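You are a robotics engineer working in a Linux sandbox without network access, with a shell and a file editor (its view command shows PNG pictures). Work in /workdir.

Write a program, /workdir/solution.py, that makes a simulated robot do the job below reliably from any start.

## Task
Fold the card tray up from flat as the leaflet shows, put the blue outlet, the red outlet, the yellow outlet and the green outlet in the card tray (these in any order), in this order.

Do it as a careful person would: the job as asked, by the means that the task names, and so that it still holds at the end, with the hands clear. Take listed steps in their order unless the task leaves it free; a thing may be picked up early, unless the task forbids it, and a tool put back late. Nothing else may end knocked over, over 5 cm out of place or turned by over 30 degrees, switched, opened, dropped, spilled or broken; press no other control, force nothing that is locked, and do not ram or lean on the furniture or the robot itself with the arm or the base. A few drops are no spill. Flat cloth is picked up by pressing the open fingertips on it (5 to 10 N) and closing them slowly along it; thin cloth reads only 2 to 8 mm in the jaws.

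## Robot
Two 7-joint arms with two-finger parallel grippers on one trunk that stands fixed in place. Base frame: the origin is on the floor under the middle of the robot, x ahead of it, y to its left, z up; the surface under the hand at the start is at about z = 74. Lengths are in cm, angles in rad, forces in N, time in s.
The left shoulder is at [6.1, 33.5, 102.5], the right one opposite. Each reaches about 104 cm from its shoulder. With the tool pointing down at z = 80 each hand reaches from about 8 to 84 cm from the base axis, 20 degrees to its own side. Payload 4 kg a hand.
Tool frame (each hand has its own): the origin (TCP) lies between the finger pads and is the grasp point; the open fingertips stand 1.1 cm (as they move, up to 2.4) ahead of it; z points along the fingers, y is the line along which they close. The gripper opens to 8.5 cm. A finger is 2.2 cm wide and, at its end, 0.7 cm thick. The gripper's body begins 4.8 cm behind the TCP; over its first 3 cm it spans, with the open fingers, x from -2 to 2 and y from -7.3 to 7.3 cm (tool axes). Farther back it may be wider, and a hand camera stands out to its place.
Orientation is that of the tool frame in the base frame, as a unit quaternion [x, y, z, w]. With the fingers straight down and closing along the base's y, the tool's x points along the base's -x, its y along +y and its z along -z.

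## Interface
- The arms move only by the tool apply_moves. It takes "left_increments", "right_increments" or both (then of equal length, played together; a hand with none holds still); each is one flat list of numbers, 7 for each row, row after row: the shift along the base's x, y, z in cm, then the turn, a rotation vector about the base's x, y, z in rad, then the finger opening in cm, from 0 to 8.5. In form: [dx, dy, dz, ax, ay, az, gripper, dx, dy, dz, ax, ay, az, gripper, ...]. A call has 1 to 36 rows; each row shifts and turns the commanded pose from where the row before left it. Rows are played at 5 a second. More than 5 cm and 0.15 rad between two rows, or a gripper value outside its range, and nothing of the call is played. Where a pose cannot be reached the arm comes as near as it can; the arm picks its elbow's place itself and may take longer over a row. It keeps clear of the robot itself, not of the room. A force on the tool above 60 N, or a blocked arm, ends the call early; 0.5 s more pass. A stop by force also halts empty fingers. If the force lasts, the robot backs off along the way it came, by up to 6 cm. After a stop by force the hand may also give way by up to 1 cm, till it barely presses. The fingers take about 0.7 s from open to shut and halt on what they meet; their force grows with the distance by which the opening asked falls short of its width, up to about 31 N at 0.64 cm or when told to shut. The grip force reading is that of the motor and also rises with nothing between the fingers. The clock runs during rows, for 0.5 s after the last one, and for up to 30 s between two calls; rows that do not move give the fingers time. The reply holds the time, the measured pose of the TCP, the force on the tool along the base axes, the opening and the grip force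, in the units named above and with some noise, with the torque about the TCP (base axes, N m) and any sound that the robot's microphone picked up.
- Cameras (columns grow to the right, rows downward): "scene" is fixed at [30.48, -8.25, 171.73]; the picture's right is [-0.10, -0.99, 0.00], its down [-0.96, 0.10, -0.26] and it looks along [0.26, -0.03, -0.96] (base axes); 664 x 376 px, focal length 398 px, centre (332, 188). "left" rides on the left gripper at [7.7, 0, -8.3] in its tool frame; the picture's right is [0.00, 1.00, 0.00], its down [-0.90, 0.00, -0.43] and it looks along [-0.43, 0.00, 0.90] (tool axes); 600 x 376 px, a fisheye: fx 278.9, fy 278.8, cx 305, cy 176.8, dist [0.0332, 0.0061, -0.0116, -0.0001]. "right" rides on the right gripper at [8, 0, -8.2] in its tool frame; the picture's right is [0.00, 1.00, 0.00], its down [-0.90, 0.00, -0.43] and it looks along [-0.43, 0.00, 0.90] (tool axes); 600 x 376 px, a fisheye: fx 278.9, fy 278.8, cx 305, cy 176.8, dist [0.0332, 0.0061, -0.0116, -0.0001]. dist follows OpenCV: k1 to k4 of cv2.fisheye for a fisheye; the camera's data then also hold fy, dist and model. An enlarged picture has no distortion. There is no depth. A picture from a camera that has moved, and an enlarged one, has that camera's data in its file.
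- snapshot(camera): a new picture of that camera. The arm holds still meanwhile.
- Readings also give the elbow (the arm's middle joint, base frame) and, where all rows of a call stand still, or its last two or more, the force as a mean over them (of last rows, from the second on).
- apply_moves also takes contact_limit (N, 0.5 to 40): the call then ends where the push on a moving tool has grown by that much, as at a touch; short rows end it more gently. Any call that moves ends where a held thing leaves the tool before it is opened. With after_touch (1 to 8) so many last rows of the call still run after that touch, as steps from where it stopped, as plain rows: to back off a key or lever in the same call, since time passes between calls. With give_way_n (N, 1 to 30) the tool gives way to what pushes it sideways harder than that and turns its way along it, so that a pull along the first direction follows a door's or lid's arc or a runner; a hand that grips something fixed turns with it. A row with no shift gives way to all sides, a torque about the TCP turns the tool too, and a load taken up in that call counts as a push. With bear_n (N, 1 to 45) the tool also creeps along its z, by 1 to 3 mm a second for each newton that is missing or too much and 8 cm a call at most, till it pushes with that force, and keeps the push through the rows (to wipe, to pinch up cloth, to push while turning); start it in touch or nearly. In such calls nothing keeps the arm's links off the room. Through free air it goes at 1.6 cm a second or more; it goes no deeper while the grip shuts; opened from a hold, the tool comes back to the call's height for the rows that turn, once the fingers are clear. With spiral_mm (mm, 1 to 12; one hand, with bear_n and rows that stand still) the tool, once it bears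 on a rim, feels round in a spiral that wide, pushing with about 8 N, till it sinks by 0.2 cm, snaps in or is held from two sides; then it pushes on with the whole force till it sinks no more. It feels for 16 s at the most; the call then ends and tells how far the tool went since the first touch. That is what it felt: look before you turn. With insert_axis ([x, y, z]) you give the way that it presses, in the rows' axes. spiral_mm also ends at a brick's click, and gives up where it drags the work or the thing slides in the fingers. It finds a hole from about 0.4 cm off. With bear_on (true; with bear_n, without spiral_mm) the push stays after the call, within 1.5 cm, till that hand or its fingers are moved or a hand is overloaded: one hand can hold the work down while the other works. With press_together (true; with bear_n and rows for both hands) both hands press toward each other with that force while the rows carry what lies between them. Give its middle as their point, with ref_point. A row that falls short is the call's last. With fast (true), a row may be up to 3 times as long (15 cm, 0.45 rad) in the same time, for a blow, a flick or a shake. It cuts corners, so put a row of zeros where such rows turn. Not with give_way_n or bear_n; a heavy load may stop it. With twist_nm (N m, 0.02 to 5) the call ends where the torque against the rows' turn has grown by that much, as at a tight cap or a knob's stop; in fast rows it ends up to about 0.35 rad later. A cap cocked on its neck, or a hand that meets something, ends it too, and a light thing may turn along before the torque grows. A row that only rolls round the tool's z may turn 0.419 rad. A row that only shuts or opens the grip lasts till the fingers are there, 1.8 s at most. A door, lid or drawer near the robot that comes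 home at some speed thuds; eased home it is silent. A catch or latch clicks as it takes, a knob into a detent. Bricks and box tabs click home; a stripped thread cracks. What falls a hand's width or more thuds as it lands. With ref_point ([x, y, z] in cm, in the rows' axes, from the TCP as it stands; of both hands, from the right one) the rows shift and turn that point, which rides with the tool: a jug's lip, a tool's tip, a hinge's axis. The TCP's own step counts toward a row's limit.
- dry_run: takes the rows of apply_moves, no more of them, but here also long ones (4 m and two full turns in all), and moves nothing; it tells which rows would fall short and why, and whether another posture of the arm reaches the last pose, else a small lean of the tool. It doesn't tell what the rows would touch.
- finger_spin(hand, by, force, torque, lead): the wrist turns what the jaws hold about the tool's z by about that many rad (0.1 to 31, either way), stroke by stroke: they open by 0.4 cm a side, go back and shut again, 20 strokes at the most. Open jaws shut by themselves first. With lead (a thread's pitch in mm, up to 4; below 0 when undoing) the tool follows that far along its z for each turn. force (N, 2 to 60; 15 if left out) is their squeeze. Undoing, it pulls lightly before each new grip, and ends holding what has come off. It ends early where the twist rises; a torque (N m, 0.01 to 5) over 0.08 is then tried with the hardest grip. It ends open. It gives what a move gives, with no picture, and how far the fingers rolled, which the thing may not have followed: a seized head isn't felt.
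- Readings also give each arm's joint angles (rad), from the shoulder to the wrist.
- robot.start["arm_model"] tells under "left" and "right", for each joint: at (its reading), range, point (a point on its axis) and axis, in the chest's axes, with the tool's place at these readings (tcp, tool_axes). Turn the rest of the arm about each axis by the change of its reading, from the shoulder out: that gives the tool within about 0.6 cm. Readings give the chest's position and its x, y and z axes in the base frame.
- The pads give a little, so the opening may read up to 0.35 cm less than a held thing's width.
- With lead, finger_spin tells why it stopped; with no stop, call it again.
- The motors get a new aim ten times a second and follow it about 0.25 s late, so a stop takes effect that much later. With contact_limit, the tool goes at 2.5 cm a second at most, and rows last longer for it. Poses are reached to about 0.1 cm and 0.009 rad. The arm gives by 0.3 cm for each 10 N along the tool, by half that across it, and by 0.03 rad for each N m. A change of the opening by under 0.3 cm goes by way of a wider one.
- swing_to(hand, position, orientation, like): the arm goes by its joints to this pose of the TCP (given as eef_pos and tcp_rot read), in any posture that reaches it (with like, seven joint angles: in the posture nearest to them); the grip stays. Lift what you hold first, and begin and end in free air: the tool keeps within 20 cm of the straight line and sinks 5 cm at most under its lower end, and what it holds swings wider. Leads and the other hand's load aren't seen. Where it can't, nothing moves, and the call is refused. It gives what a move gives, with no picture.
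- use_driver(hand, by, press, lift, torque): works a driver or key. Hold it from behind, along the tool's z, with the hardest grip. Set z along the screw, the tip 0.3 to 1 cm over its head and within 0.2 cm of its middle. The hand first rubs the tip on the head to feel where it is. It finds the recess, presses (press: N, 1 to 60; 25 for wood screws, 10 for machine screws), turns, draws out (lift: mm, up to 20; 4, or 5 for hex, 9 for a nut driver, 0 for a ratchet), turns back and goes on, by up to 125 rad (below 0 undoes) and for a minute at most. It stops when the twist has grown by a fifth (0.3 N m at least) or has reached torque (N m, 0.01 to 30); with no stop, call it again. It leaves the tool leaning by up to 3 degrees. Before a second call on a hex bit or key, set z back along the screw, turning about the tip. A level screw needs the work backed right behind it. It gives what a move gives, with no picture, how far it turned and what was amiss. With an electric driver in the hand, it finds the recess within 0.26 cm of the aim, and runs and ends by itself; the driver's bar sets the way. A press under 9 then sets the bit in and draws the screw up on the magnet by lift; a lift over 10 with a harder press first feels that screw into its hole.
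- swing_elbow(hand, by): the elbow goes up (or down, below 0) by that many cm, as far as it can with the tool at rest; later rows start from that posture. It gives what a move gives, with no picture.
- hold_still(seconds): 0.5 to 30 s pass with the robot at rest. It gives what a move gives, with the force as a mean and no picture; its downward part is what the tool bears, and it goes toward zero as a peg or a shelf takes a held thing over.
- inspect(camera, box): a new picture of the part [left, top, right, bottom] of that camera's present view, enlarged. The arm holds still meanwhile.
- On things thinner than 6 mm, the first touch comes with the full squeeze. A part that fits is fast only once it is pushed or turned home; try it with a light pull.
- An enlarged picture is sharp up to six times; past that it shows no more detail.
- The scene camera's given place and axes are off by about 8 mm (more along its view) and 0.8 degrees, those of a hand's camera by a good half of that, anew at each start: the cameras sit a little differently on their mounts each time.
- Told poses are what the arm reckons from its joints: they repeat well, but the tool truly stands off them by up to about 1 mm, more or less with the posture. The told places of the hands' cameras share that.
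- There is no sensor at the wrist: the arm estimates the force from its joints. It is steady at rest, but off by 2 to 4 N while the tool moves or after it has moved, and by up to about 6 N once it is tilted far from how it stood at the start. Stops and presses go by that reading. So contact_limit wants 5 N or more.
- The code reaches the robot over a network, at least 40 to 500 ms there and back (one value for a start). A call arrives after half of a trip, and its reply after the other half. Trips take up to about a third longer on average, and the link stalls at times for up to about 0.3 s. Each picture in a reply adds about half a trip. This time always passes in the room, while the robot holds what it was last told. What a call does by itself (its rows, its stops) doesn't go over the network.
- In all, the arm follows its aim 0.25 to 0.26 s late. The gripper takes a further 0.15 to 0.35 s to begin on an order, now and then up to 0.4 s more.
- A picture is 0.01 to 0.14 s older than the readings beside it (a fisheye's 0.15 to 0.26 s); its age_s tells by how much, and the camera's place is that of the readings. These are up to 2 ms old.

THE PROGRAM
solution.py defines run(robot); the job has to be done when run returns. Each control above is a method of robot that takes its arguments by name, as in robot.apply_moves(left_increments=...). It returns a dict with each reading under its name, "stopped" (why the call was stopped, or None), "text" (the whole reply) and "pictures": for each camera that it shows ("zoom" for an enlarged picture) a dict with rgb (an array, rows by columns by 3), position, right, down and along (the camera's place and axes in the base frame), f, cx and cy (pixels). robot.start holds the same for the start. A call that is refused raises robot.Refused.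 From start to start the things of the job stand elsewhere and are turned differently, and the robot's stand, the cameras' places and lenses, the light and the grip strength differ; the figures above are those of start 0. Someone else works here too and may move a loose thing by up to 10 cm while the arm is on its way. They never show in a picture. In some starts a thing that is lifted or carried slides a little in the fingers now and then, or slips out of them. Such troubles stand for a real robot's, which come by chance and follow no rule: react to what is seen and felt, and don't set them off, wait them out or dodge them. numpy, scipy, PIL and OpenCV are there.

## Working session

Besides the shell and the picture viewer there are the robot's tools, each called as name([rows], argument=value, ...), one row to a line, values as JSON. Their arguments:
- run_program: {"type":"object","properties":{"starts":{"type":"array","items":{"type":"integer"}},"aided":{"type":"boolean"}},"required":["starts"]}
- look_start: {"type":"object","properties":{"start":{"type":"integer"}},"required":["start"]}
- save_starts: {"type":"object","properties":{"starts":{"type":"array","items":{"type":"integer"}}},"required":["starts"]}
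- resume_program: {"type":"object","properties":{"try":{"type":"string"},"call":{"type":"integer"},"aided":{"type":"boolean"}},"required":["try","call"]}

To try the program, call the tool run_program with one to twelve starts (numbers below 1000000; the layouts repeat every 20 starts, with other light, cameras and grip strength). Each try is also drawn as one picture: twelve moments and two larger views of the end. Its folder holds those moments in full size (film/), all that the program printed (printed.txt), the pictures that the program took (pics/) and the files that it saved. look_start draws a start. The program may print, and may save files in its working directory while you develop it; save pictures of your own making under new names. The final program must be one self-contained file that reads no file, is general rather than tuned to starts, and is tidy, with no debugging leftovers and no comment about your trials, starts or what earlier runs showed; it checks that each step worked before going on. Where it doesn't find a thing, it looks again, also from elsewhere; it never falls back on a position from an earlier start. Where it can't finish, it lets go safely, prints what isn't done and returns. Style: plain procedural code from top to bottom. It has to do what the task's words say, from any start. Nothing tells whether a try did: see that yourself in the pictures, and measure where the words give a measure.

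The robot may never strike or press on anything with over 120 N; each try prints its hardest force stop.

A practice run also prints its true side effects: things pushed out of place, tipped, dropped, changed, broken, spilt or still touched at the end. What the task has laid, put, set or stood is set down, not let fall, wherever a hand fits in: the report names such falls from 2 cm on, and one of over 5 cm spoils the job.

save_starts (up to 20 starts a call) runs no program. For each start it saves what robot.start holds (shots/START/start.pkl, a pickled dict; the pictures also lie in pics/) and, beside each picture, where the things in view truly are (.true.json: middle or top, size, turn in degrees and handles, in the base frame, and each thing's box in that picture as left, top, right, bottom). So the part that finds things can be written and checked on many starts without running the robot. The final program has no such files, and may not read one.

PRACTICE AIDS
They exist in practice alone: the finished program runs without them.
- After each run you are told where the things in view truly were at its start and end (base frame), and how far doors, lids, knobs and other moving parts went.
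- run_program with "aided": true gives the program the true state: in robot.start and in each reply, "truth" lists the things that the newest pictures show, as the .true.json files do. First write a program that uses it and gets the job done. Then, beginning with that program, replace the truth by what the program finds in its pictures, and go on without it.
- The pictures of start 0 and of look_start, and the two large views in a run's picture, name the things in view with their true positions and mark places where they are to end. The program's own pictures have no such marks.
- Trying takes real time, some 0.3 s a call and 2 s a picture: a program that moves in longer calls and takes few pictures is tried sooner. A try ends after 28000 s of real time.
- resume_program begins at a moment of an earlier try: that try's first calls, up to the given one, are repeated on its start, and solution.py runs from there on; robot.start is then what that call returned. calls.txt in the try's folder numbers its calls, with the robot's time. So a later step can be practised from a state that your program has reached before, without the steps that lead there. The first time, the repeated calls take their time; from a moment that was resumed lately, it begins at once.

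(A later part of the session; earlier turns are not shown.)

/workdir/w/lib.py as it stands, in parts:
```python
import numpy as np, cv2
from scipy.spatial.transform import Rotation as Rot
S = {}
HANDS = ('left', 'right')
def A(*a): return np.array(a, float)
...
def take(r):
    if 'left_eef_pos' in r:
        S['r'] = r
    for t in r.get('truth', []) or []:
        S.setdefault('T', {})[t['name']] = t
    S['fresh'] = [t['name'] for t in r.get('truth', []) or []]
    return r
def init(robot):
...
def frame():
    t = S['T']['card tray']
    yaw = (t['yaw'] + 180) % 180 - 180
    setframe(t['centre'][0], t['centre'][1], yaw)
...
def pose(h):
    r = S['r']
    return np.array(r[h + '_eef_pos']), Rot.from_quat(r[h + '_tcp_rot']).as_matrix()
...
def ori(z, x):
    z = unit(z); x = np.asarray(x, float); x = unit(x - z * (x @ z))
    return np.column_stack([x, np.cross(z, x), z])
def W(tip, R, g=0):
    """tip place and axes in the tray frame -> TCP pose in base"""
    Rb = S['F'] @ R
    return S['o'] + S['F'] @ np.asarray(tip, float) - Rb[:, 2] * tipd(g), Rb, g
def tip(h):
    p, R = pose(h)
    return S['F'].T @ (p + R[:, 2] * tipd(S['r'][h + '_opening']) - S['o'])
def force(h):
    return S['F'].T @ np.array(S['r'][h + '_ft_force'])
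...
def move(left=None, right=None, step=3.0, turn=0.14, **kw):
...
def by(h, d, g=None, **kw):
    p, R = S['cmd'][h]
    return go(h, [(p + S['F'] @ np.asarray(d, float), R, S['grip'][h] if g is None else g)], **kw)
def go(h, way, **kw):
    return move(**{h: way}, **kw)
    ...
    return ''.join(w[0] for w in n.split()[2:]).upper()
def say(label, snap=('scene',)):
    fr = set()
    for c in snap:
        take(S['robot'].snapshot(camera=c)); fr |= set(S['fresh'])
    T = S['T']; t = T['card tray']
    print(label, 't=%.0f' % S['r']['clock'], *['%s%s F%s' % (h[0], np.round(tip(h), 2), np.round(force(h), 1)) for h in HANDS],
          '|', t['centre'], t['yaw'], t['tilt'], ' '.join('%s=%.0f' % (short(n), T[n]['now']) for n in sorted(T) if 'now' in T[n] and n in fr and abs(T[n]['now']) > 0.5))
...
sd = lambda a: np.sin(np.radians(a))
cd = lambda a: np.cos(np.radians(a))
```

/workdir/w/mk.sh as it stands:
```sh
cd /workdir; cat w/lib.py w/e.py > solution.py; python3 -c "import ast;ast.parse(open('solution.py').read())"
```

```bash
cd /workdir; cat >> w/lib.py <<'E'
def bear(h, n=25, axis=(0, 0, -1)):
    r = take(S['robot'].apply_moves(**{h + '_increments': [0, 0, 0, 0, 0, 0, S['grip'][h]] * 3}, bear_n=n, bear_on=True, insert_axis=list(axis)))
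    if r['stopped']: print('bear', r['stopped'])
    S['cmd'][h] = pose(h)
E
cat > w/e.py <<'E'
def run(robot):
    init(robot)
    RL = ori([sd(35),0,-cd(35)],[-1,0,0])
    RR = ori([0,0,-1],[0,-1,0])
    move(left=[W([0,3,6],RL,0)], right=[W([4,-15.5,6],RR)])
    go('left',[W([0,3,1.5],RL,0)])
    go('left',[W([0,3,-1],RL,0)],step=0.3,contact_limit=6); say('touchL',())
    bear('left',30); say('press',())
    go('right',[W([1,-15.5,1.0],RR)])
    go('right',[W([1,-15.5,-1],RR)],step=0.3,contact_limit=6); say('touchR',('right',))
    z=tip('right')[2]
    go('right',[W([1,-15.5,z+0.05],RR)]); say('up',())
    go('right',[W([1,-13.5,z+0.05],RR)],step=0.15,contact_limit=6); say('in',('right',))
    by('right',[0,0.2,0]); say('in',('right',))
    v0=tip('right')[1]
    for i in range(6):
        by('right',[0,0.03+0.02*i,0.25],step=0.13); say('up',('right',))
E
sh w/mk.sh
```

```text
(no output)
```

run_program(starts=[17], aided=true)

```text
start 17: the program ran to its end; ended at 26 s after 24 calls; force stops 0; side effects: shelf tray is still touched; shelf tray front is still touched; picture: runs/005_start17/film.png
truly, at the start (base frame, cm): card tray middle [42.8, 3.5, 74.1], turned -69.0 degrees; blue outlet middle [60.0, 18.5, 76.9], turned -35.0 degrees; card tray inside top [43.2, 3.6, 74.3], turned -69.0 degrees; red outlet middle [61.9, 6.3, 76.9], turned -148.0 degrees; yellow outlet middle [64.3, -8.3, 76.9], turned -113.0 degrees; green outlet middle [64.4, -19.6, 76.9], turned 107.0 degrees; card tray left back ear middle [47.4, 19.6, 74.1], turned to 0.0 degrees (shut 90.0, open 0.0); card tray left outer wall middle [37.8, 16.8, 74.1], turned to 0.0 degrees (shut 90.0, open 0.0); card tray left wall top middle [36.5, 20.3, 74.1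], turned to 0.0 degrees (shut 90.0, open 0.0); card tray right inner wall middle [50.5, -16.8, 74.1], turned to 0.0 degrees (shut 90.0, open 0.0); card tray back wall middle [52.3, 7.0, 74.1], turned to 0.0 degrees (shut 90.0, open 0.0); card tray left inner wall middle [35.2, 23.8, 74.1], turned to 0.0 degrees (shut 90.0, open 0.0); card tray right wall top middle [49.2, -13.3, 74.1], turned to 0.0 degrees (shut 90.0, open 0.0); card tray right outer wall middle [47.8, -9.8, 74.1], turned to 0.0 degrees (shut 90.0, open 0.0); card tray right front ear middle [38.3, -12.6, 74.1], turned to 0.0 degrees (shut 90.0, open 0.0); card tray left front ear middle [28.8, 12.6, 74.1], turned to 0.0 degrees (shut 90.0, open 0.0)
truly, at the end (base frame, cm): card tray middle [43.0, 3.4, 74.1], turned -69.0 degrees; blue outlet middle [60.0, 18.5, 76.9], turned -35.0 degrees; card tray inside top [43.4, 3.6, 74.3], turned -69.0 degrees; red outlet middle [61.9, 6.3, 76.9], turned -148.0 degrees; yellow outlet middle [64.3, -8.3, 76.9], turned -113.0 degrees; green outlet middle [64.4, -19.6, 76.9], turned 107.0 degrees; card tray front wall middle [33.6, -0.1, 74.8], turned to 10.4 degrees (shut 90.0, open 0.0); card tray back wall middle [52.4, 7.0, 74.1], turned to 0.0 degrees (shut 90.0, open 0.0); card tray left outer wall middle [38.0, 16.8, 74.1], turned to 0.0 degrees (shut 90.0, open 0.0); card tray right front ear middle [38.5, -12.7, 74.7], turned to 0.0 degrees (shut 90.0, open 0.0); card tray left back ear middle [47.5, 19.6, 74.1], turned to 0.0 degrees (shut 90.0, open 0.0); card tray left front ear middle [29.0, 12.6, 74.7], turned to 0.0 degrees (shut 90.0, open 0.0); card tray right outer wall middle [48.0, -9.9, 74.1], turned to 0.0 degrees (shut 90.0, open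 0.0); card tray right back ear middle [57.0, -5.7, 74.2], turned to 0.0 degrees (shut 90.0, open 0.0); card tray left wall top middle [36.7, 20.3, 74.2], turned to -0.0 degrees (shut 90.0, open 0.0); card tray right wall top middle [49.3, -13.4, 74.2], turned to -0.0 degrees (shut 90.0, open 0.0)
truly, parts that move: card tray left back ear turns from 90 (shut) to 0 (open) degrees: 0 at the start, 0 to 0 on the way, 0 at the end; card tray left outer wall turns from 90 (shut) to 0 (open) degrees: 0 at the start, 0 to 0 on the way, 0 at the end; card tray left wall top turns from 90 (shut) to 0 (open) degrees: 0 at the start, 0 to 0 on the way, -0 at the end; card tray right inner wall turns from 90 (shut) to 0 (open) degrees: 0 at the start, 0 to 0 on the way, 0 at the end; card tray back wall turns from 90 (shut) to 0 (open) degrees: 0 at the start, 0 to 0 on the way, 0 at the end; card tray left inner wall turns from 90 (shut) to 0 (open) degrees: 0 at the start, 0 to 0 on the way, 0 at the end; card tray right wall top turns from 90 (shut) to 0 (open) degrees: 0 at the start, 0 to 0 on the way, -0 at the end; card tray right outer wall turns from 90 (shut) to 0 (open) degrees: 0 at the start, 0 to 0 on the way, 0 at the end
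touchL t=6 l[0.05 3.02 0.96] F[-0.3  1.1 -2.3] r[  4.06 -15.54   5.92] F[-0.6  0.   0. ] | [42.8, 3.5, 74.1] -69.0 0 
press t=7 l[0.04 3.04 0.9 ] F[-8.6 -3.5 29.5] r[  4.05 -15.57   5.94] F[-1.4  0.1 -0.1] | [42.9, 3.5, 74.1] -69.0 0 
touchR t=10 l[0.05 3.04 0.9 ] F[-8.4 -3.8 30.4] r[ 1.040e+00 -1.564e+01  1.000e-02] F[-1.1  0.2 -0.3] | [42.9, 3.5, 74.1] -69.0 0 
up t=12 l[0.05 3.04 0.9 ] F[-8.4 -3.7 30.2] r[  1.04 -15.58   0.02] F[ 0.  -0.4 -0.4] | [42.9, 3.5, 74.1] -69.0 0 
in t=15 l[0.06 3.05 0.9 ] F[-8.3 -3.4 30.3] r[  1.09 -14.53   0.02] F[ 0.1 -0.4 -0.6] | [42.9, 3.5, 74.1] -69.0 0 
in t=16 l[0.07 3.06 0.9 ] F[-7.6 -3.1 29. ] r[  1.09 -14.53   0.02] F[ 2.4 -4.   0.6] | [42.9, 3.5, 74.1] -69.0 0 
up t=17 l[0.08 3.06 0.9 ] F[-8.  -2.9 29.7] r[  1.08 -14.54   0.16] F[ 0.4 -4.3 -0.8] | [42.9, 3.5, 74.1] -69.0 0 FW=1
up t=19 l[0.08 3.07 0.9 ] F[-7.9 -2.9 29.7] r[  1.09 -14.5    0.39] F[-0.6 -4.5 -0.6] | [42.9, 3.5, 74.1] -69.0 0 FW=3
up t=20 l[0.09 3.08 0.9 ] F[-7.8 -2.6 29.6] r[  1.11 -14.48   0.65] F[ 0.4 -5.4 -1.2] | [42.9, 3.5, 74.1] -69.0 0 FW=5
up t=22 l[0.12 3.11 0.89] F[-7.8 -2.5 29.5] r[  1.13 -14.44   0.82] F[ 1.6 -7.   0.1] | [42.9, 3.5, 74.1] -69.0 0 FW=7
up t=24 l[0.13 3.11 0.89] F[-7.5 -2.3 29.2] r[  1.11 -14.4    1.07] F[ 2.  -6.  -0.8] | [42.9, 3.5, 74.1] -69.0 0 FW=9
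up t=25 l[0.16 3.17 0.92] F[-7.1 -1.2 29. ] r[  1.16 -14.29   1.28] F[ 1.  -7.5 -1.5] | [43.0, 3.4, 74.1] -69.0 0 FW=10
```

```bash
cd /workdir; sed -i "s/^import numpy as np, cv2/import numpy as np, cv2\nnp.set_printoptions(suppress=True)/" w/lib.py; cat > w/e.py <<'E'
def run(robot):
    init(robot)
    RL = ori([sd(35),0,-cd(35)],[-1,0,0])
    RR = ori([0,0,-1],[0,-1,0])
    move(left=[W([0,4,6],RL,0)], right=[W([4,-15.5,6],RR)])
    go('left',[W([0,4,1.5],RL,0)])
    go('left',[W([0,4,-1],RL,0)],step=0.3,contact_limit=6)
    bear('left',30)
    go('right',[W([2,-15.5,1.0],RR)])
    go('right',[W([2,-15.5,-1],RR)],step=0.3,contact_limit=6)
    z=tip('right')[2]
    go('right',[W([2,-15.5,z+0.05],RR)])
    go('right',[W([2,-13.5,z+0.05],RR)],step=0.15,contact_limit=6)
    v0=tip('right')[1]+0.25
    L=6.75
    go('right',[W([2,v0+L*(1-cd(a)),z+0.05+L*sd(a)],RR) for a in (0,2,5,10,15,20,25,30,35,40)],step=0.3); say('arc',('right',))
    def at(a,r=5.0):
        # front lower corner of the tip on the wall's outer face
        return W([2,-6.65-r*cd(a)-0.15*sd(a)-1.1,0.15+r*sd(a)-0.15*cd(a)],RR)
    for a in (90,110,130,150,170):
        go('right',[at(90)]+[at(b) for b in range(90,a+1,10)],step=0.5); say('at %d'%a,('right','left'))
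        go('right',[at(b,5.3) for b in range(a,89,-10)]+[W([2,-14.6,4.0],RR)],step=1); say('  released',('right','left'))
    take(robot.hold_still(seconds=20)); say('  later',('right','left'))
E
sh w/mk.sh
```

```text
(no output)
```

run_program(starts=[17], aided=true)

```text
start 17: the program ran to its end; ended at 88 s after 43 calls; force stops 0; side effects: shelf tray is still touched; picture: runs/006_start17/film.png
truly, at the start (base frame, cm): card tray middle [42.8, 3.5, 74.1], turned -69.0 degrees; blue outlet middle [60.0, 18.5, 76.9], turned -35.0 degrees; card tray inside top [43.2, 3.6, 74.3], turned -69.0 degrees; red outlet middle [61.9, 6.3, 76.9], turned -148.0 degrees; yellow outlet middle [64.3, -8.3, 76.9], turned -113.0 degrees; green outlet middle [64.4, -19.6, 76.9], turned 107.0 degrees; card tray left back ear middle [47.4, 19.6, 74.1], turned to 0.0 degrees (shut 90.0, open 0.0); card tray left outer wall middle [37.8, 16.8, 74.1], turned to 0.0 degrees (shut 90.0, open 0.0); card tray left wall top middle [36.5, 20.3, 74.1], turned to 0.0 degrees (shut 90.0, open 0.0); card tray right inner wall middle [50.5, -16.8, 74.1], turned to 0.0 degrees (shut 90.0, open 0.0); card tray back wall middle [52.3, 7.0, 74.1], turned to 0.0 degrees (shut 90.0, open 0.0); card tray left inner wall middle [35.2, 23.8, 74.1], turned to 0.0 degrees (shut 90.0, open 0.0); card tray right wall top middle [49.2, -13.3, 74.1], turned to 0.0 degrees (shut 90.0, open 0.0); card tray right outer wall middle [47.8, -9.8, 74.1], turned to 0.0 degrees (shut 90.0, open 0.0); card tray right front ear middle [38.3, -12.6, 74.1], turned to 0.0 degrees (shut 90.0, open 0.0); card tray left front ear middle [28.8, 12.6, 74.1], turned to 0.0 degrees (shut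 90.0, open 0.0)
truly, at the end (base frame, cm): card tray middle [43.0, 3.4, 74.1], turned -70.0 degrees; blue outlet middle [60.0, 18.5, 76.9], turned -35.0 degrees; card tray inside top [43.4, 3.5, 74.3], turned -70.0 degrees; red outlet middle [61.9, 6.3, 76.9], turned -148.0 degrees; yellow outlet middle [64.3, -8.3, 76.9], turned -113.0 degrees; green outlet middle [64.4, -19.6, 76.9], turned 107.0 degrees; card tray back wall middle [52.5, 6.9, 74.1], turned to 0.0 degrees (shut 90.0, open 0.0); card tray front wall middle [33.6, -0.1, 74.2], turned to 0.2 degrees (shut 90.0, open 0.0); card tray right front ear middle [38.5, -12.7, 74.2], turned to 0.0 degrees (shut 90.0, open 0.0); card tray left outer wall middle [38.0, 16.7, 74.2], turned to 0.0 degrees (shut 90.0, open 0.0); card tray left back ear middle [47.6, 19.5, 74.2], turned to 0.0 degrees (shut 90.0, open 0.0); card tray right back ear middle [57.0, -5.8, 74.2], turned to 0.0 degrees (shut 90.0, open 0.0); card tray right outer wall middle [48.0, -10.0, 74.1], turned to 0.0 degrees (shut 90.0, open 0.0); card tray left wall top middle [36.7, 20.2, 74.2], turned to -0.0 degrees (shut 90.0, open 0.0); card tray left front ear middle [29.0, 12.6, 74.2], turned to 0.0 degrees (shut 90.0, open 0.0); card tray right wall top middle [49.3, -13.5, 74.2], turned to -0.0 degrees (shut 90.0, open 0.0)
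truly, parts that move: card tray left back ear turns from 90 (shut) to 0 (open) degrees: 0 at the start, 0 to 0 on the way, 0 at the end; card tray left outer wall turns from 90 (shut) to 0 (open) degrees: 0 at the start, 0 to 0 on the way, 0 at the end; card tray left wall top turns from 90 (shut) to 0 (open) degrees: 0 at the start, 0 to 0 on the way, -0 at the end; card tray right inner wall turns from 90 (shut) to 0 (open) degrees: 0 at the start, 0 to 0 on the way, 0 at the end; card tray back wall turns from 90 (shut) to 0 (open) degrees: 0 at the start, 0 to 0 on the way, 0 at the end; card tray left inner wall turns from 90 (shut) to 0 (open) degrees: 0 at the start, 0 to 0 on the way, 0 at the end; card tray right wall top turns from 90 (shut) to 0 (open) degrees: 0 at the start, 0 to 0 on the way, -0 at the end; card tray right outer wall turns from 90 (shut) to 0 (open) degrees: 0 at the start, 0 to 0 on the way, 0 at the end
arc t=18 l[0.09 3.95 0.88] F[-6.2 -2.7 29.7] r[  2.12 -12.68   4.43] F[-0.4  0.   0.5] | [42.9, 3.5, 74.1] -69.0 0 
at 90 t=22 l[0.1  3.96 0.88] F[-6.5 -2.3 29.8] r[ 2.13 -7.84  5.14] F[ 0.7 -0.3  2.1] | [42.9, 3.5, 74.1] -69.0 0 
  released t=25 l[0.1  3.96 0.88] F[-5.9 -2.2 29.3] r[  2.12 -14.54   4.03] F[-0.4 -0.4  0.9] | [42.9, 3.5, 74.1] -69.0 0 
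at 110 t=30 l[0.12 3.99 0.9 ] F[-5.8 -2.  29.5] r[ 2.17 -6.04  4.91] F[0.9 1.7 0.7] | [42.9, 3.4, 74.1] -69.0 0 
  released t=33 l[0.13 3.99 0.9 ] F[-5.3 -1.7 29. ] r[  2.2  -14.45   3.97] F[ 0.2 -0.1  0.9] | [42.9, 3.4, 74.1] -69.0 0 
at 130 t=39 l[0.14 4.   0.9 ] F[-4.7 -2.  29.4] r[ 2.15 -4.48  3.99] F[-0.5 -0.1  0.7] | [43.0, 3.4, 74.1] -69.0 0 
  released t=43 l[0.15 4.01 0.9 ] F[-4.6 -1.9 29. ] r[  2.2  -14.39   3.89] F[ 1.   0.5 -0.6] | [43.0, 3.4, 74.1] -69.0 0 
at 150 t=50 l[0.17 4.01 0.9 ] F[-5.2 -1.9 29.5] r[ 2.28 -3.19  2.68] F[-0.3 -0.5  1. ] | [43.0, 3.4, 74.1] -69.0 0 
  released t=54 l[0.17 4.02 0.9 ] F[-5.  -1.9 29. ] r[  2.28 -14.27   3.93] F[ 0.8 -0.3  1.1] | [43.0, 3.4, 74.1] -69.0 0 
at 170 t=62 l[0.14 4.03 0.88] F[-5.1 -2.  28.6] r[ 2.25 -2.51  1.  ] F[ 1.4 -0.2  0.9] | [43.0, 3.4, 74.1] -69.0 0 
  released t=66 l[0.15 4.04 0.88] F[-4.9 -1.6 28.9] r[  2.31 -14.23   3.83] F[ 0.6 -0.7  0.3] | [43.0, 3.4, 74.1] -69.0 0 
  later t=88 l[0.17 4.06 0.88] F[-4.5 -1.2 28.8] r[  2.31 -14.22   3.81] F[ 0.1 -0.8  1.2] | [43.0, 3.4, 74.1] -70.0 0
```

```bash
cd /workdir; python3 - <<'E'
s=open('w/lib.py').read()
s=s.replace("*['%s%s F%s' % (h[0], np.round(tip(h), 2), np.round(force(h), 1)) for h in HANDS]","*['%s%s e%s F%s' % (h[0], np.round(tip(h), 2), np.round(S['F'].T@(pose(h)[0]-S['cmd'][h][0]),2), np.round(force(h), 1)) for h in hands]").replace("def say(label, snap=('scene',)):","def say(label, snap=('scene',), hands=HANDS):")
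open('w/lib.py','w').write(s)
E
cat > w/e.py <<'E'
def run(robot):
    init(robot)
    RL = ori([sd(35),0,-cd(35)],[-1,0,0])
    RR = ori([0,0,-1],[0,-1,0])
    R_=('right',)
    move(left=[W([0,4,6],RL,0)], right=[W([4,-15.5,6],RR)])
    go('left',[W([0,4,1.5],RL,0)])
    go('left',[W([0,4,-1],RL,0)],step=0.3,contact_limit=6)
    bear('left',35)
    go('right',[W([2,-15.5,1.0],RR)]); say('a',(),R_)
    go('right',[W([2,-15.5,-1],RR)],step=0.3,contact_limit=6); say('b',(),R_)
    z=tip('right')[2]
    go('right',[W([2,-13.5,z],RR)],step=0.15,contact_limit=6); say('c',(),R_)
    v0=tip('right')[1]+0.4
    go('right',[W([2,v0,z],RR)]); say('d',(),R_)
    L=6.75
    go('right',[W([2,v0+L*(1-cd(a)),z+L*sd(a)],RR) for a in (2,5,10)],step=0.15); say('arc',('right',))
    go('right',[W([2,v0+L*(1-cd(a)),z+L*sd(a)],RR) for a in (15,20,25,30,35,40)],step=0.3); say('arc',('right',))
    if S['T']['card tray front wall']['now']<20: return
    def at(a,r=5.0):
        # front lower corner of the tip on the wall's outer face
        return W([2,-6.65-r*cd(a)-0.15*sd(a)-1.1,0.15+r*sd(a)-0.15*cd(a)],RR)
    for a in (90,110,130,150,170):
        go('right',[at(90)]+[at(b) for b in range(90,a+1,10)],step=0.5); say('at %d'%a,('right','left'),R_)
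        go('right',[at(b,5.3) for b in range(a,89,-10)]+[W([2,-14.6,3.0],RR)],step=1); say('  released',('right','left'),R_)
    take(robot.hold_still(seconds=20)); say('  later',('right','left'))
E
sh w/mk.sh
```

```text
(no output)
```

run_program(starts=[17], aided=true)

```text
start 17: the program ran to its end; ended at 20 s after 12 calls; force stops 0; side effects: shelf tray is still touched; picture: runs/007_start17/film.png
truly, at the start (base frame, cm): card tray middle [42.8, 3.5, 74.1], turned -69.0 degrees; blue outlet middle [60.0, 18.5, 76.9], turned -35.0 degrees; card tray inside top [43.2, 3.6, 74.3], turned -69.0 degrees; red outlet middle [61.9, 6.3, 76.9], turned -148.0 degrees; yellow outlet middle [64.3, -8.3, 76.9], turned -113.0 degrees; green outlet middle [64.4, -19.6, 76.9], turned 107.0 degrees; card tray left back ear middle [47.4, 19.6, 74.1], turned to 0.0 degrees (shut 90.0, open 0.0); card tray left outer wall middle [37.8, 16.8, 74.1], turned to 0.0 degrees (shut 90.0, open 0.0); card tray left wall top middle [36.5, 20.3, 74.1], turned to 0.0 degrees (shut 90.0, open 0.0); card tray right inner wall middle [50.5, -16.8, 74.1], turned to 0.0 degrees (shut 90.0, open 0.0); card tray back wall middle [52.3, 7.0, 74.1], turned to 0.0 degrees (shut 90.0, open 0.0); card tray left inner wall middle [35.2, 23.8, 74.1], turned to 0.0 degrees (shut 90.0, open 0.0); card tray right wall top middle [49.2, -13.3, 74.1], turned to 0.0 degrees (shut 90.0, open 0.0); card tray right outer wall middle [47.8, -9.8, 74.1], turned to 0.0 degrees (shut 90.0, open 0.0); card tray right front ear middle [38.3, -12.6, 74.1], turned to 0.0 degrees (shut 90.0, open 0.0); card tray left front ear middle [28.8, 12.6, 74.1], turned to 0.0 degrees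 (shut 90.0, open 0.0)
truly, at the end (base frame, cm): card tray middle [42.9, 3.5, 74.1], turned -69.0 degrees; blue outlet middle [60.0, 18.5, 76.9], turned -35.0 degrees; card tray inside top [43.3, 3.6, 74.3], turned -69.0 degrees; red outlet middle [61.9, 6.3, 76.9], turned -148.0 degrees; yellow outlet middle [64.3, -8.3, 76.9], turned -113.0 degrees; green outlet middle [64.4, -19.6, 76.9], turned 107.0 degrees; card tray back wall middle [52.3, 7.0, 74.1], turned to 0.0 degrees (shut 90.0, open 0.0); card tray front wall middle [33.5, -0.1, 74.2], turned to -0.0 degrees (shut 90.0, open 0.0); card tray right front ear middle [38.3, -12.7, 74.2], turned to 0.0 degrees (shut 90.0, open 0.0); card tray left outer wall middle [37.9, 16.8, 74.1], turned to 0.0 degrees (shut 90.0, open 0.0); card tray left back ear middle [47.4, 19.6, 74.2], turned to 0.0 degrees (shut 90.0, open 0.0); card tray right back ear middle [56.9, -5.7, 74.2], turned to 0.0 degrees (shut 90.0, open 0.0); card tray right outer wall middle [47.9, -9.9, 74.1], turned to 0.0 degrees (shut 90.0, open 0.0); card tray left front ear middle [28.8, 12.6, 74.2], turned to 0.0 degrees (shut 90.0, open 0.0); card tray left wall top middle [36.6, 20.3, 74.2], turned to -0.0 degrees (shut 90.0, open 0.0); card tray right wall top middle [49.2, -13.4, 74.2], turned to -0.0 degrees (shut 90.0, open 0.0)
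truly, parts that move: card tray left back ear turns from 90 (shut) to 0 (open) degrees: 0 at the start, 0 to 0 on the way, 0 at the end; card tray left outer wall turns from 90 (shut) to 0 (open) degrees: 0 at the start, 0 to 0 on the way, 0 at the end; card tray left wall top turns from 90 (shut) to 0 (open) degrees: 0 at the start, 0 to 0 on the way, -0 at the end; card tray right inner wall turns from 90 (shut) to 0 (open) degrees: 0 at the start, 0 to 0 on the way, 0 at the end; card tray back wall turns from 90 (shut) to 0 (open) degrees: 0 at the start, 0 to 0 on the way, 0 at the end; card tray left inner wall turns from 90 (shut) to 0 (open) degrees: 0 at the start, 0 to 0 on the way, 0 at the end; card tray right wall top turns from 90 (shut) to 0 (open) degrees: 0 at the start, 0 to 0 on the way, -0 at the end; card tray right outer wall turns from 90 (shut) to 0 (open) degrees: 0 at the start, 0 to 0 on the way, 0 at the end
a t=8 r[  2.04 -15.58   0.9 ] e[ 0.05 -0.07 -0.1 ] F[-0.  -0.3 -0.2] | [42.8, 3.5, 74.1] -69.0 0 
b t=10 r[  1.96 -15.6    0.01] e[-0.03 -0.09  0.  ] F[-0.3  0.8 -0.1] | [42.9, 3.5, 74.1] -69.0 0 
c t=12 r[  1.99 -15.05   0.  ] e[ 0.    0.   -0.01] F[-0.4 -1.   0.1] | [42.9, 3.5, 74.1] -69.0 0 
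d t=14 r[  2.03 -14.61   0.  ] e[ 0.04  0.04 -0.01] F[ 0.1 -1.4  2.3] | [42.9, 3.5, 74.1] -69.0 0 
arc t=16 l[0.08 4.02 0.89] e[0.03 0.01 0.  ] F[-8.4 -3.6 35.5] r[  1.98 -14.38   1.15] e[-0.01  0.17 -0.03] F[0.8 0.3 0.4] | [42.9, 3.5, 74.1] -69.0 0 
arc t=20 l[0.1  4.02 0.89] e[0.04 0.02 0.  ] F[-8.4 -3.6 35.7] r[  1.99 -12.95   4.28] e[ 0.    0.12 -0.07] F[-0.7 -1.2  0.7] | [42.9, 3.5, 74.1] -69.0 0
```

```bash
cd /workdir; python3 - <<'E'
s=open('w/e.py').read()
s=s.replace("""    go('right',[W([2,-13.5,z],RR)],step=0.15,contact_limit=6); say('c',(),R_)
    v0=tip('right')[1]+0.4
""","""    z+=0.03; v0=-14.53+0.45
""").replace("go('right',[W([2,v0,z],RR)])","go('right',[W([2,v0,z],RR)],step=0.3)")
open('w/e.py','w').write(s)
E
sh w/mk.sh
```

```text
(no output)
```

run_program(starts=[17], aided=true)

```text
start 17: the program ran to its end; ended at 19 s after 11 calls; force stops 0; side effects: shelf tray is still touched; picture: runs/008_start17/film.png
truly, at the start (base frame, cm): card tray middle [42.8, 3.5, 74.1], turned -69.0 degrees; blue outlet middle [60.0, 18.5, 76.9], turned -35.0 degrees; card tray inside top [43.2, 3.6, 74.3], turned -69.0 degrees; red outlet middle [61.9, 6.3, 76.9], turned -148.0 degrees; yellow outlet middle [64.3, -8.3, 76.9], turned -113.0 degrees; green outlet middle [64.4, -19.6, 76.9], turned 107.0 degrees; card tray left back ear middle [47.4, 19.6, 74.1], turned to 0.0 degrees (shut 90.0, open 0.0); card tray left outer wall middle [37.8, 16.8, 74.1], turned to 0.0 degrees (shut 90.0, open 0.0); card tray left wall top middle [36.5, 20.3, 74.1], turned to 0.0 degrees (shut 90.0, open 0.0); card tray right inner wall middle [50.5, -16.8, 74.1], turned to 0.0 degrees (shut 90.0, open 0.0); card tray back wall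 middle [52.3, 7.0, 74.1], turned to 0.0 degrees (shut 90.0, open 0.0); card tray left inner wall middle [35.2, 23.8, 74.1], turned to 0.0 degrees (shut 90.0, open 0.0); card tray right wall top middle [49.2, -13.3, 74.1], turned to 0.0 degrees (shut 90.0, open 0.0); card tray right outer wall middle [47.8, -9.8, 74.1], turned to 0.0 degrees (shut 90.0, open 0.0); card tray right front ear middle [38.3, -12.6, 74.1], turned to 0.0 degrees (shut 90.0, open 0.0); card tray left front ear middle [28.8, 12.6, 74.1], turned to 0.0 degrees (shut 90.0, open 0.0)
truly, at the end (base frame, cm): card tray middle [42.9, 3.5, 74.1], turned -69.0 degrees; blue outlet middle [60.0, 18.5, 76.9], turned -35.0 degrees; card tray inside top [43.3, 3.6, 74.3], turned -69.0 degrees; red outlet middle [61.9, 6.3, 76.9], turned -148.0 degrees; yellow outlet middle [64.3, -8.3, 76.9], turned -113.0 degrees; green outlet middle [64.4, -19.6, 76.9], turned 107.0 degrees; card tray back wall middle [52.3, 7.0, 74.1], turned to 0.0 degrees (shut 90.0, open 0.0); card tray front wall middle [33.5, -0.1, 74.1], turned to -0.0 degrees (shut 90.0, open 0.0); card tray right front ear middle [38.4, -12.7, 74.2], turned to 0.0 degrees (shut 90.0, open 0.0); card tray left outer wall middle [37.9, 16.8, 74.1], turned to 0.0 degrees (shut 90.0, open 0.0); card tray left back ear middle [47.4, 19.6, 74.2], turned to 0.0 degrees (shut 90.0, open 0.0); card tray right back ear middle [56.9, -5.7, 74.2], turned to 0.0 degrees (shut 90.0, open 0.0); card tray right outer wall middle [47.9, -9.9, 74.1], turned to 0.0 degrees (shut 90.0, open 0.0); card tray left front ear middle [28.9, 12.6, 74.1], turned to 0.0 degrees (shut 90.0, open 0.0); card tray left wall top middle [36.6, 20.3, 74.2], turned to -0.0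 degrees (shut 90.0, open 0.0); card tray right wall top middle [49.2, -13.4, 74.2], turned to -0.0 degrees (shut 90.0, open 0.0)
truly, parts that move: card tray left back ear turns from 90 (shut) to 0 (open) degrees: 0 at the start, 0 to 0 on the way, 0 at the end; card tray left outer wall turns from 90 (shut) to 0 (open) degrees: 0 at the start, 0 to 0 on the way, 0 at the end; card tray left wall top turns from 90 (shut) to 0 (open) degrees: 0 at the start, 0 to 0 on the way, -0 at the end; card tray right inner wall turns from 90 (shut) to 0 (open) degrees: 0 at the start, 0 to 0 on the way, 0 at the end; card tray back wall turns from 90 (shut) to 0 (open) degrees: 0 at the start, 0 to 0 on the way, 0 at the end; card tray left inner wall turns from 90 (shut) to 0 (open) degrees: 0 at the start, 0 to 0 on the way, 0 at the end; card tray right wall top turns from 90 (shut) to 0 (open) degrees: 0 at the start, 0 to 0 on the way, -0 at the end; card tray right outer wall turns from 90 (shut) to 0 (open) degrees: 0 at the start, 0 to 0 on the way, 0 at the end
a t=9 r[  2.01 -15.61   0.9 ] e[ 0.   -0.09 -0.1 ] F[ 0.3 -0.6 -0.4] | [42.8, 3.5, 74.1] -69.0 0 
b t=10 r[  2.04 -15.68   0.  ] e[ 0.04 -0.17  0.  ] F[-1.  -0.3 -0.8] | [42.8, 3.5, 74.1] -69.0 0 
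d t=12 r[  2.04 -14.54   0.06] e[ 0.03 -0.43  0.03] F[-1.7 -7.3  2.1] | [42.9, 3.5, 74.1] -69.0 0 
arc t=15 l[0.03 4.02 0.88] e[ 0.04  0.02 -0.01] F[-9.5 -3.1 36.4] r[  2.12 -14.45   1.08] e[ 0.11 -0.44 -0.12] F[-1.5 -5.4 -2.5] | [42.9, 3.5, 74.1] -69.0 0 FW=8
arc t=18 l[0.05 4.03 0.88] e[ 0.06  0.03 -0.01] F[-9.2 -2.9 36.2] r[  2.11 -12.57   4.39] e[ 0.11 -0.06  0.02] F[-1.3  0.3  0.4] | [42.9, 3.5, 74.1] -69.0 0
```

```bash
cd /workdir; cat > w/e.py <<'E'
def ang(n='card tray front wall', cam='right'):
    for c in (cam,'left','scene'):
        take(S['robot'].snapshot(camera=c))
        if n in S['fresh']: return S['T'][n]['now']
    return -99
def trial(robot,label,R,off,pre,g=0,z=0.0):
    # off: from the tip middle to the touching face
    frame()
    L=6.75
    go('right',[W([3,-15.5-off,3.0],R,g)]); go('right',[W([3,-14.0-off,z+0.6],R,g),W([3,-14.0-off,z+0.02],R,g)],step=0.5)
    v0=-13.4-off+pre
    go('right',[W([3,v0,z],R,g)],step=0.3)
    print(label,'start',np.round(tip('right'),2),np.round(force('right'),1),S['T']['card tray']['centre'])
    for a in (4,8,12,16,20,25,30,35,40):
        r=L-pre
        go('right',[W([3,-6.65-off-r*cd(a),z+r*sd(a)],R,g)],step=0.15)
        w=ang(); t=tip('right')
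        print('   ',a,w,'slip %.2f'%(t[2]-z-L*sd(w)),np.round(t,2),np.round(force('right'),1))
        if w<a/3: break
    else:
        go('right',[W([3,-14-off,3],R,g)]); print('   back',ang())
        go('right',[W([3,-14-off,8],R,g),W([3,-11,8],R,g),W([3,-12,z+0.3],R,g)],step=1)
    by('right',[0,0,2]); print('   after',ang())
def run(robot):
    init(robot)
    RL = ori([sd(35),0,-cd(35)],[-1,0,0])
    RR = ori([0,0,-1],[0,-1,0])
    move(left=[W([0,4,6],RL,0)], right=[W([4,-15.5,6],RR)])
    go('left',[W([0,4,1.5],RL,0)])
    go('left',[W([0,4,-1],RL,0)],step=0.3,contact_limit=6)
    bear('left',42)
    trial(robot,'x face',RR,1.1,0.55)
    trial(robot,'y face',ori([0,0,-1],[1,0,0]),0.7,0.55)
    trial(robot,'x face lean in',ori([0,-sd(6),-cd(6)],[0,-1,0]),1.1,0.55,z=0.11)
E
sh w/mk.sh
```

```text
(no output)
```

run_program(starts=[17], aided=true)

```text
start 17: the program ran to its end; ended at 72 s after 62 calls; force stops 0; side effects: shelf tray is still touched; picture: runs/009_start17/film.png
truly, at the start (base frame, cm): card tray middle [42.8, 3.5, 74.1], turned -69.0 degrees; blue outlet middle [60.0, 18.5, 76.9], turned -35.0 degrees; card tray inside top [43.2, 3.6, 74.3], turned -69.0 degrees; red outlet middle [61.9, 6.3, 76.9], turned -148.0 degrees; yellow outlet middle [64.3, -8.3, 76.9], turned -113.0 degrees; green outlet middle [64.4, -19.6, 76.9], turned 107.0 degrees; card tray left back ear middle [47.4, 19.6, 74.1], turned to 0.0 degrees (shut 90.0, open 0.0); card tray left outer wall middle [37.8, 16.8, 74.1], turned to 0.0 degrees (shut 90.0, open 0.0); card tray left wall top middle [36.5, 20.3, 74.1], turned to 0.0 degrees (shut 90.0, open 0.0); card tray right inner wall middle [50.5, -16.8, 74.1], turned to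 0.0 degrees (shut 90.0, open 0.0); card tray back wall middle [52.3, 7.0, 74.1], turned to 0.0 degrees (shut 90.0, open 0.0); card tray left inner wall middle [35.2, 23.8, 74.1], turned to 0.0 degrees (shut 90.0, open 0.0); card tray right wall top middle [49.2, -13.3, 74.1], turned to 0.0 degrees (shut 90.0, open 0.0); card tray right outer wall middle [47.8, -9.8, 74.1], turned to 0.0 degrees (shut 90.0, open 0.0); card tray right front ear middle [38.3, -12.6, 74.1], turned to 0.0 degrees (shut 90.0, open 0.0); card tray left front ear middle [28.8, 12.6, 74.1], turned to 0.0 degrees (shut 90.0, open 0.0)
truly, at the end (base frame, cm): card tray middle [43.2, 3.3, 74.1], turned -69.0 degrees; blue outlet middle [60.0, 18.5, 76.9], turned -35.0 degrees; card tray inside top [43.6, 3.5, 74.3], turned -69.0 degrees; red outlet middle [61.9, 6.3, 76.9], turned -148.0 degrees; yellow outlet middle [64.3, -8.3, 76.9], turned -113.0 degrees; green outlet middle [64.4, -19.6, 76.9], turned 107.0 degrees; card tray front wall middle [33.8, -0.2, 74.6], turned to 7.9 degrees (shut 90.0, open 0.0); card tray back wall middle [52.6, 6.9, 74.2], turned to 0.1 degrees (shut 90.0, open 0.0); card tray right front ear middle [38.8, -12.8, 74.6], turned to 0.0 degrees (shut 90.0, open 0.0); card tray left outer wall middle [38.1, 16.6, 74.2], turned to 0.0 degrees (shut 90.0, open 0.0); card tray left back ear middle [47.7, 19.5, 74.2], turned to 0.0 degrees (shut 90.0, open 0.0); card tray right back ear middle [57.3, -5.7, 74.2], turned to 0.0 degrees (shut 90.0, open 0.0); card tray right outer wall middle [48.3, -10.0, 74.1], turned to 0.0 degrees (shut 90.0, open 0.0); card tray left front ear middle [29.2, 12.4, 74.6], turned to 0.0 degrees (shut 90.0, open 0.0); card tray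 left wall top middle [36.8, 20.1, 74.2], turned to -0.0 degrees (shut 90.0, open 0.0); card tray right wall top middle [49.6, -13.5, 74.2], turned to -0.0 degrees (shut 90.0, open 0.0)
truly, parts that move: card tray left back ear turns from 90 (shut) to 0 (open) degrees: 0 at the start, 0 to 0 on the way, 0 at the end; card tray left outer wall turns from 90 (shut) to 0 (open) degrees: 0 at the start, 0 to 0 on the way, 0 at the end; card tray left wall top turns from 90 (shut) to 0 (open) degrees: 0 at the start, 0 to 0 on the way, -0 at the end; card tray right inner wall turns from 90 (shut) to 0 (open) degrees: 0 at the start, 0 to 0 on the way, 0 at the end; card tray back wall turns from 90 (shut) to 0 (open) degrees: 0 at the start, 0 to 0.1 on the way, 0.1 at the end; card tray left inner wall turns from 90 (shut) to 0 (open) degrees: 0 at the start, 0 to 0 on the way, 0 at the end; card tray right wall top turns from 90 (shut) to 0 (open) degrees: 0 at the start, 0 to 0 on the way, -0 at the end; card tray right outer wall turns from 90 (shut) to 0 (open) degrees: 0 at the start, 0 to 0 on the way, 0 at the end
x face start [  3.06 -14.55   0.01] [-0.9 -7.5  4.7] [42.9, 3.5, 74.1]
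    4 1.6 slip 0.01 [  3.11 -14.52   0.2 ] [-0.  -7.4 -1.1]
    8 4.7 slip -0.01 [  3.12 -14.5    0.54] [ 1.3 -6.5 -2.4]
    12 7.9 slip 0.03 [  3.13 -14.42   0.96] [-0.7 -6.3 -1.4]
    16 10.8 slip 0.07 [  3.2  -14.33   1.33] [ 0.2 -8.2 -1.8]
    20 13.0 slip 0.20 [  3.17 -14.23   1.72] [ 1.9 -8.5 -0.3]
    25 0.0 slip 2.47 [  3.09 -13.47   2.47] [-1.6 -1.   0.4]
   after 0.0
y face start [  2.99 -14.03   0.  ] [-0.1 -8.1  6.9] [43.0, 3.4, 74.1]
    4 1.4 slip -0.01 [  3.   -13.99   0.15] [-0.9 -6.1  0.4]
    8 4.7 slip -0.00 [  2.99 -13.97   0.55] [-1.4 -4.7 -0.4]
    12 8.0 slip 0.05 [  3.01 -13.91   0.99] [-1.  -6.7 -1.3]
    16 11.2 slip 0.01 [  3.04 -13.85   1.32] [ 0.6 -6.6 -1. ]
    20 0.0 slip 1.91 [  3.05 -13.3    1.91] [ 0.2 -0.4 -0.8]
   after 0.0
x face lean in start [  2.95 -14.61   0.12] [  0.3 -11.3   7.2] [43.1, 3.4, 74.1]
    4 1.8 slip 0.02 [  2.96 -14.6    0.34] [ 0.1 -7.   0.4]
    8 4.5 slip 0.01 [  2.98 -14.61   0.65] [ 0.9 -7.5 -0.9]
    12 8.1 slip 0.01 [  2.99 -14.53   1.07] [ 0.8 -9.1 -0.8]
    16 11.5 slip 0.03 [  3.   -14.45   1.49] [ 0.2 -7.7 -1.4]
    20 14.3 slip 0.11 [  2.99 -14.33   1.89] [ 1.3 -9.4 -1. ]
    25 17.9 slip 0.14 [  3.   -14.2    2.32] [ 1.  -9.8 -0.8]
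    30 23.3 slip 0.15 [  2.99 -13.96   2.93] [ 3.9 -9.9  0.2]
    35 28.0 slip 0.13 [  3.01 -13.71   3.41] [  2.2 -12.5   2.2]
    40 32.8 slip 0.13 [  3.02 -13.39   3.9 ] [  2.4 -14.2   3.5]
   back 11.2
   after 7.9
```

```bash
cd /workdir; cat > w/e.py <<'E'
def ang(n='card tray front wall', cam='right'):
    for c in (cam,'left','scene'):
        take(S['robot'].snapshot(camera=c))
        if n in S['fresh']: return S['T'][n]['now']
    return -99
def run(robot):
    init(robot)
    RL = ori([sd(35),0,-cd(35)],[-1,0,0])
    g=3.5; lean=8
    R = ori([0,sd(lean),-cd(lean)],[1,0,0])
    n = A(0,cd(lean),sd(lean))
    def P(v,z,g=g): return W(A(4,v,z)+n*g/2,R,g)   # inner edge of the outer fingertip
    move(left=[W([0,4,6],RL,0)], right=[P(-15,5)])
    go('left',[W([0,4,1.5],RL,0)])
    go('left',[W([0,4,-1],RL,0)],step=0.3,contact_limit=6)
    bear('left',42)
    go('right',[P(-14.2,1)]); go('right',[P(-14.2,-1)],step=0.3,contact_limit=6); say('t',(),('right',))
    print(S['r']['right_opening'])
    z=tip('right')[2]-n[2]*g/2+0.05; print('z',z)
    pre=0.45; L=6.75
    go('right',[P(-13.4+pre,z)],step=0.3); say('t',(),('right',))
    for a in (4,8,12,16,20,25,30,35,40):
        r=L-pre
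        go('right',[P(-6.65-r*cd(a),z+r*sd(a))],step=0.15)
        w=ang(); t=tip('right')-n*g/2
        print('   ',a,w,'slip %.2f'%(t[2]-z-L*sd(w)),np.round(t,2),np.round(force('right'),1),S['r']['right_opening'])
        if w<a/3: return
    def at(a,r=5.5): return P(-6.65-r*cd(a)-0.15*sd(a),0.15+r*sd(a)-0.15*cd(a))
    go('right',[at(55,6.2),at(70,5.8)],step=0.5)
    for a in (90,105,120):
        go('right',[at(b) for b in range(80,a+1,5)],step=0.5); say('at %d'%a,('right','left'),('right',))
        go('right',[at(b) for b in range(a,a-36,-5)],step=1); say('  released',('right','left'),('right',))
    take(robot.hold_still(seconds=20)); say('  later',('right','left'))
E
sh w/mk.sh
```

```text
(no output)
```

run_program(starts=[17], aided=true)

```text
start 17: the program ran to its end; ended at 15 s after 9 calls; force stops 0; side effects: shelf tray is still touched; picture: runs/010_start17/film.png
truly, at the start (base frame, cm): card tray middle [42.8, 3.5, 74.1], turned -69.0 degrees; blue outlet middle [60.0, 18.5, 76.9], turned -35.0 degrees; card tray inside top [43.2, 3.6, 74.3], turned -69.0 degrees; red outlet middle [61.9, 6.3, 76.9], turned -148.0 degrees; yellow outlet middle [64.3, -8.3, 76.9], turned -113.0 degrees; green outlet middle [64.4, -19.6, 76.9], turned 107.0 degrees; card tray left back ear middle [47.4, 19.6, 74.1], turned to 0.0 degrees (shut 90.0, open 0.0); card tray left outer wall middle [37.8, 16.8, 74.1], turned to 0.0 degrees (shut 90.0, open 0.0); card tray left wall top middle [36.5, 20.3, 74.1], turned to 0.0 degrees (shut 90.0, open 0.0); card tray right inner wall middle [50.5, -16.8, 74.1], turned to 0.0 degrees (shut 90.0, open 0.0); card tray back wall middle [52.3, 7.0, 74.1], turned to 0.0 degrees (shut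 90.0, open 0.0); card tray left inner wall middle [35.2, 23.8, 74.1], turned to 0.0 degrees (shut 90.0, open 0.0); card tray right wall top middle [49.2, -13.3, 74.1], turned to 0.0 degrees (shut 90.0, open 0.0); card tray right outer wall middle [47.8, -9.8, 74.1], turned to 0.0 degrees (shut 90.0, open 0.0); card tray right front ear middle [38.3, -12.6, 74.1], turned to 0.0 degrees (shut 90.0, open 0.0); card tray left front ear middle [28.8, 12.6, 74.1], turned to 0.0 degrees (shut 90.0, open 0.0)
truly, at the end (base frame, cm): card tray middle [42.9, 3.5, 74.1], turned -69.0 degrees; blue outlet middle [60.0, 18.5, 76.9], turned -35.0 degrees; card tray inside top [43.2, 3.6, 74.3], turned -69.0 degrees; red outlet middle [61.9, 6.3, 76.9], turned -148.0 degrees; yellow outlet middle [64.3, -8.3, 76.9], turned -113.0 degrees; green outlet middle [64.4, -19.6, 76.9], turned 107.0 degrees; card tray front wall middle [33.4, -0.1, 74.1], turned to -0.0 degrees (shut 90.0, open 0.0); card tray back wall middle [52.3, 7.0, 74.1], turned to 0.0 degrees (shut 90.0, open 0.0); card tray right front ear middle [38.3, -12.7, 74.2], turned to 0.1 degrees (shut 90.0, open 0.0); card tray left outer wall middle [37.9, 16.8, 74.1], turned to 0.0 degrees (shut 90.0, open 0.0); card tray left back ear middle [47.4, 19.6, 74.1], turned to 0.0 degrees (shut 90.0, open 0.0); card tray right outer wall middle [47.9, -9.9, 74.1], turned to 0.0 degrees (shut 90.0, open 0.0); card tray right back ear middle [56.9, -5.7, 74.2], turned to 0.0 degrees (shut 90.0, open 0.0); card tray left wall top middle [36.6, 20.3, 74.2], turned to -0.0 degrees (shut 90.0, open 0.0); card tray left front ear middle [28.8, 12.6, 74.2], turned to 0.1 degrees (shut 90.0, open 0.0); card tray right wall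 top middle [49.2, -13.4, 74.2], turned to -0.0 degrees (shut 90.0, open 0.0)
truly, parts that move: card tray left back ear turns from 90 (shut) to 0 (open) degrees: 0 at the start, 0 to 0 on the way, 0 at the end; card tray left outer wall turns from 90 (shut) to 0 (open) degrees: 0 at the start, 0 to 0 on the way, 0 at the end; card tray left wall top turns from 90 (shut) to 0 (open) degrees: 0 at the start, 0 to 0 on the way, -0 at the end; card tray right inner wall turns from 90 (shut) to 0 (open) degrees: 0 at the start, 0 to 0 on the way, 0 at the end; card tray back wall turns from 90 (shut) to 0 (open) degrees: 0 at the start, 0 to 0 on the way, 0 at the end; card tray left inner wall turns from 90 (shut) to 0 (open) degrees: 0 at the start, 0 to 0 on the way, 0 at the end; card tray right wall top turns from 90 (shut) to 0 (open) degrees: 0 at the start, 0 to 0 on the way, -0 at the end; card tray right outer wall turns from 90 (shut) to 0 (open) degrees: 0 at the start, 0 to 0 on the way, 0 at the end
t t=11 r[  4.1  -12.48   0.4 ] e[ 0.08 -0.02  0.  ] F[ 0.3 -1.  -0.1] | [42.9, 3.5, 74.1] -69.0 0 
3.57
z 0.21058439136549884
t t=13 r[  4.06 -11.45   0.58] e[ 0.04 -0.23  0.12] F[-0.1 -4.5  6.6] | [42.9, 3.5, 74.1] -69.0 0 
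    4 -0.0 slip 0.39 [  4.09 -12.98   0.6 ] [-0.6 -0.5 -0.2] 3.57
```

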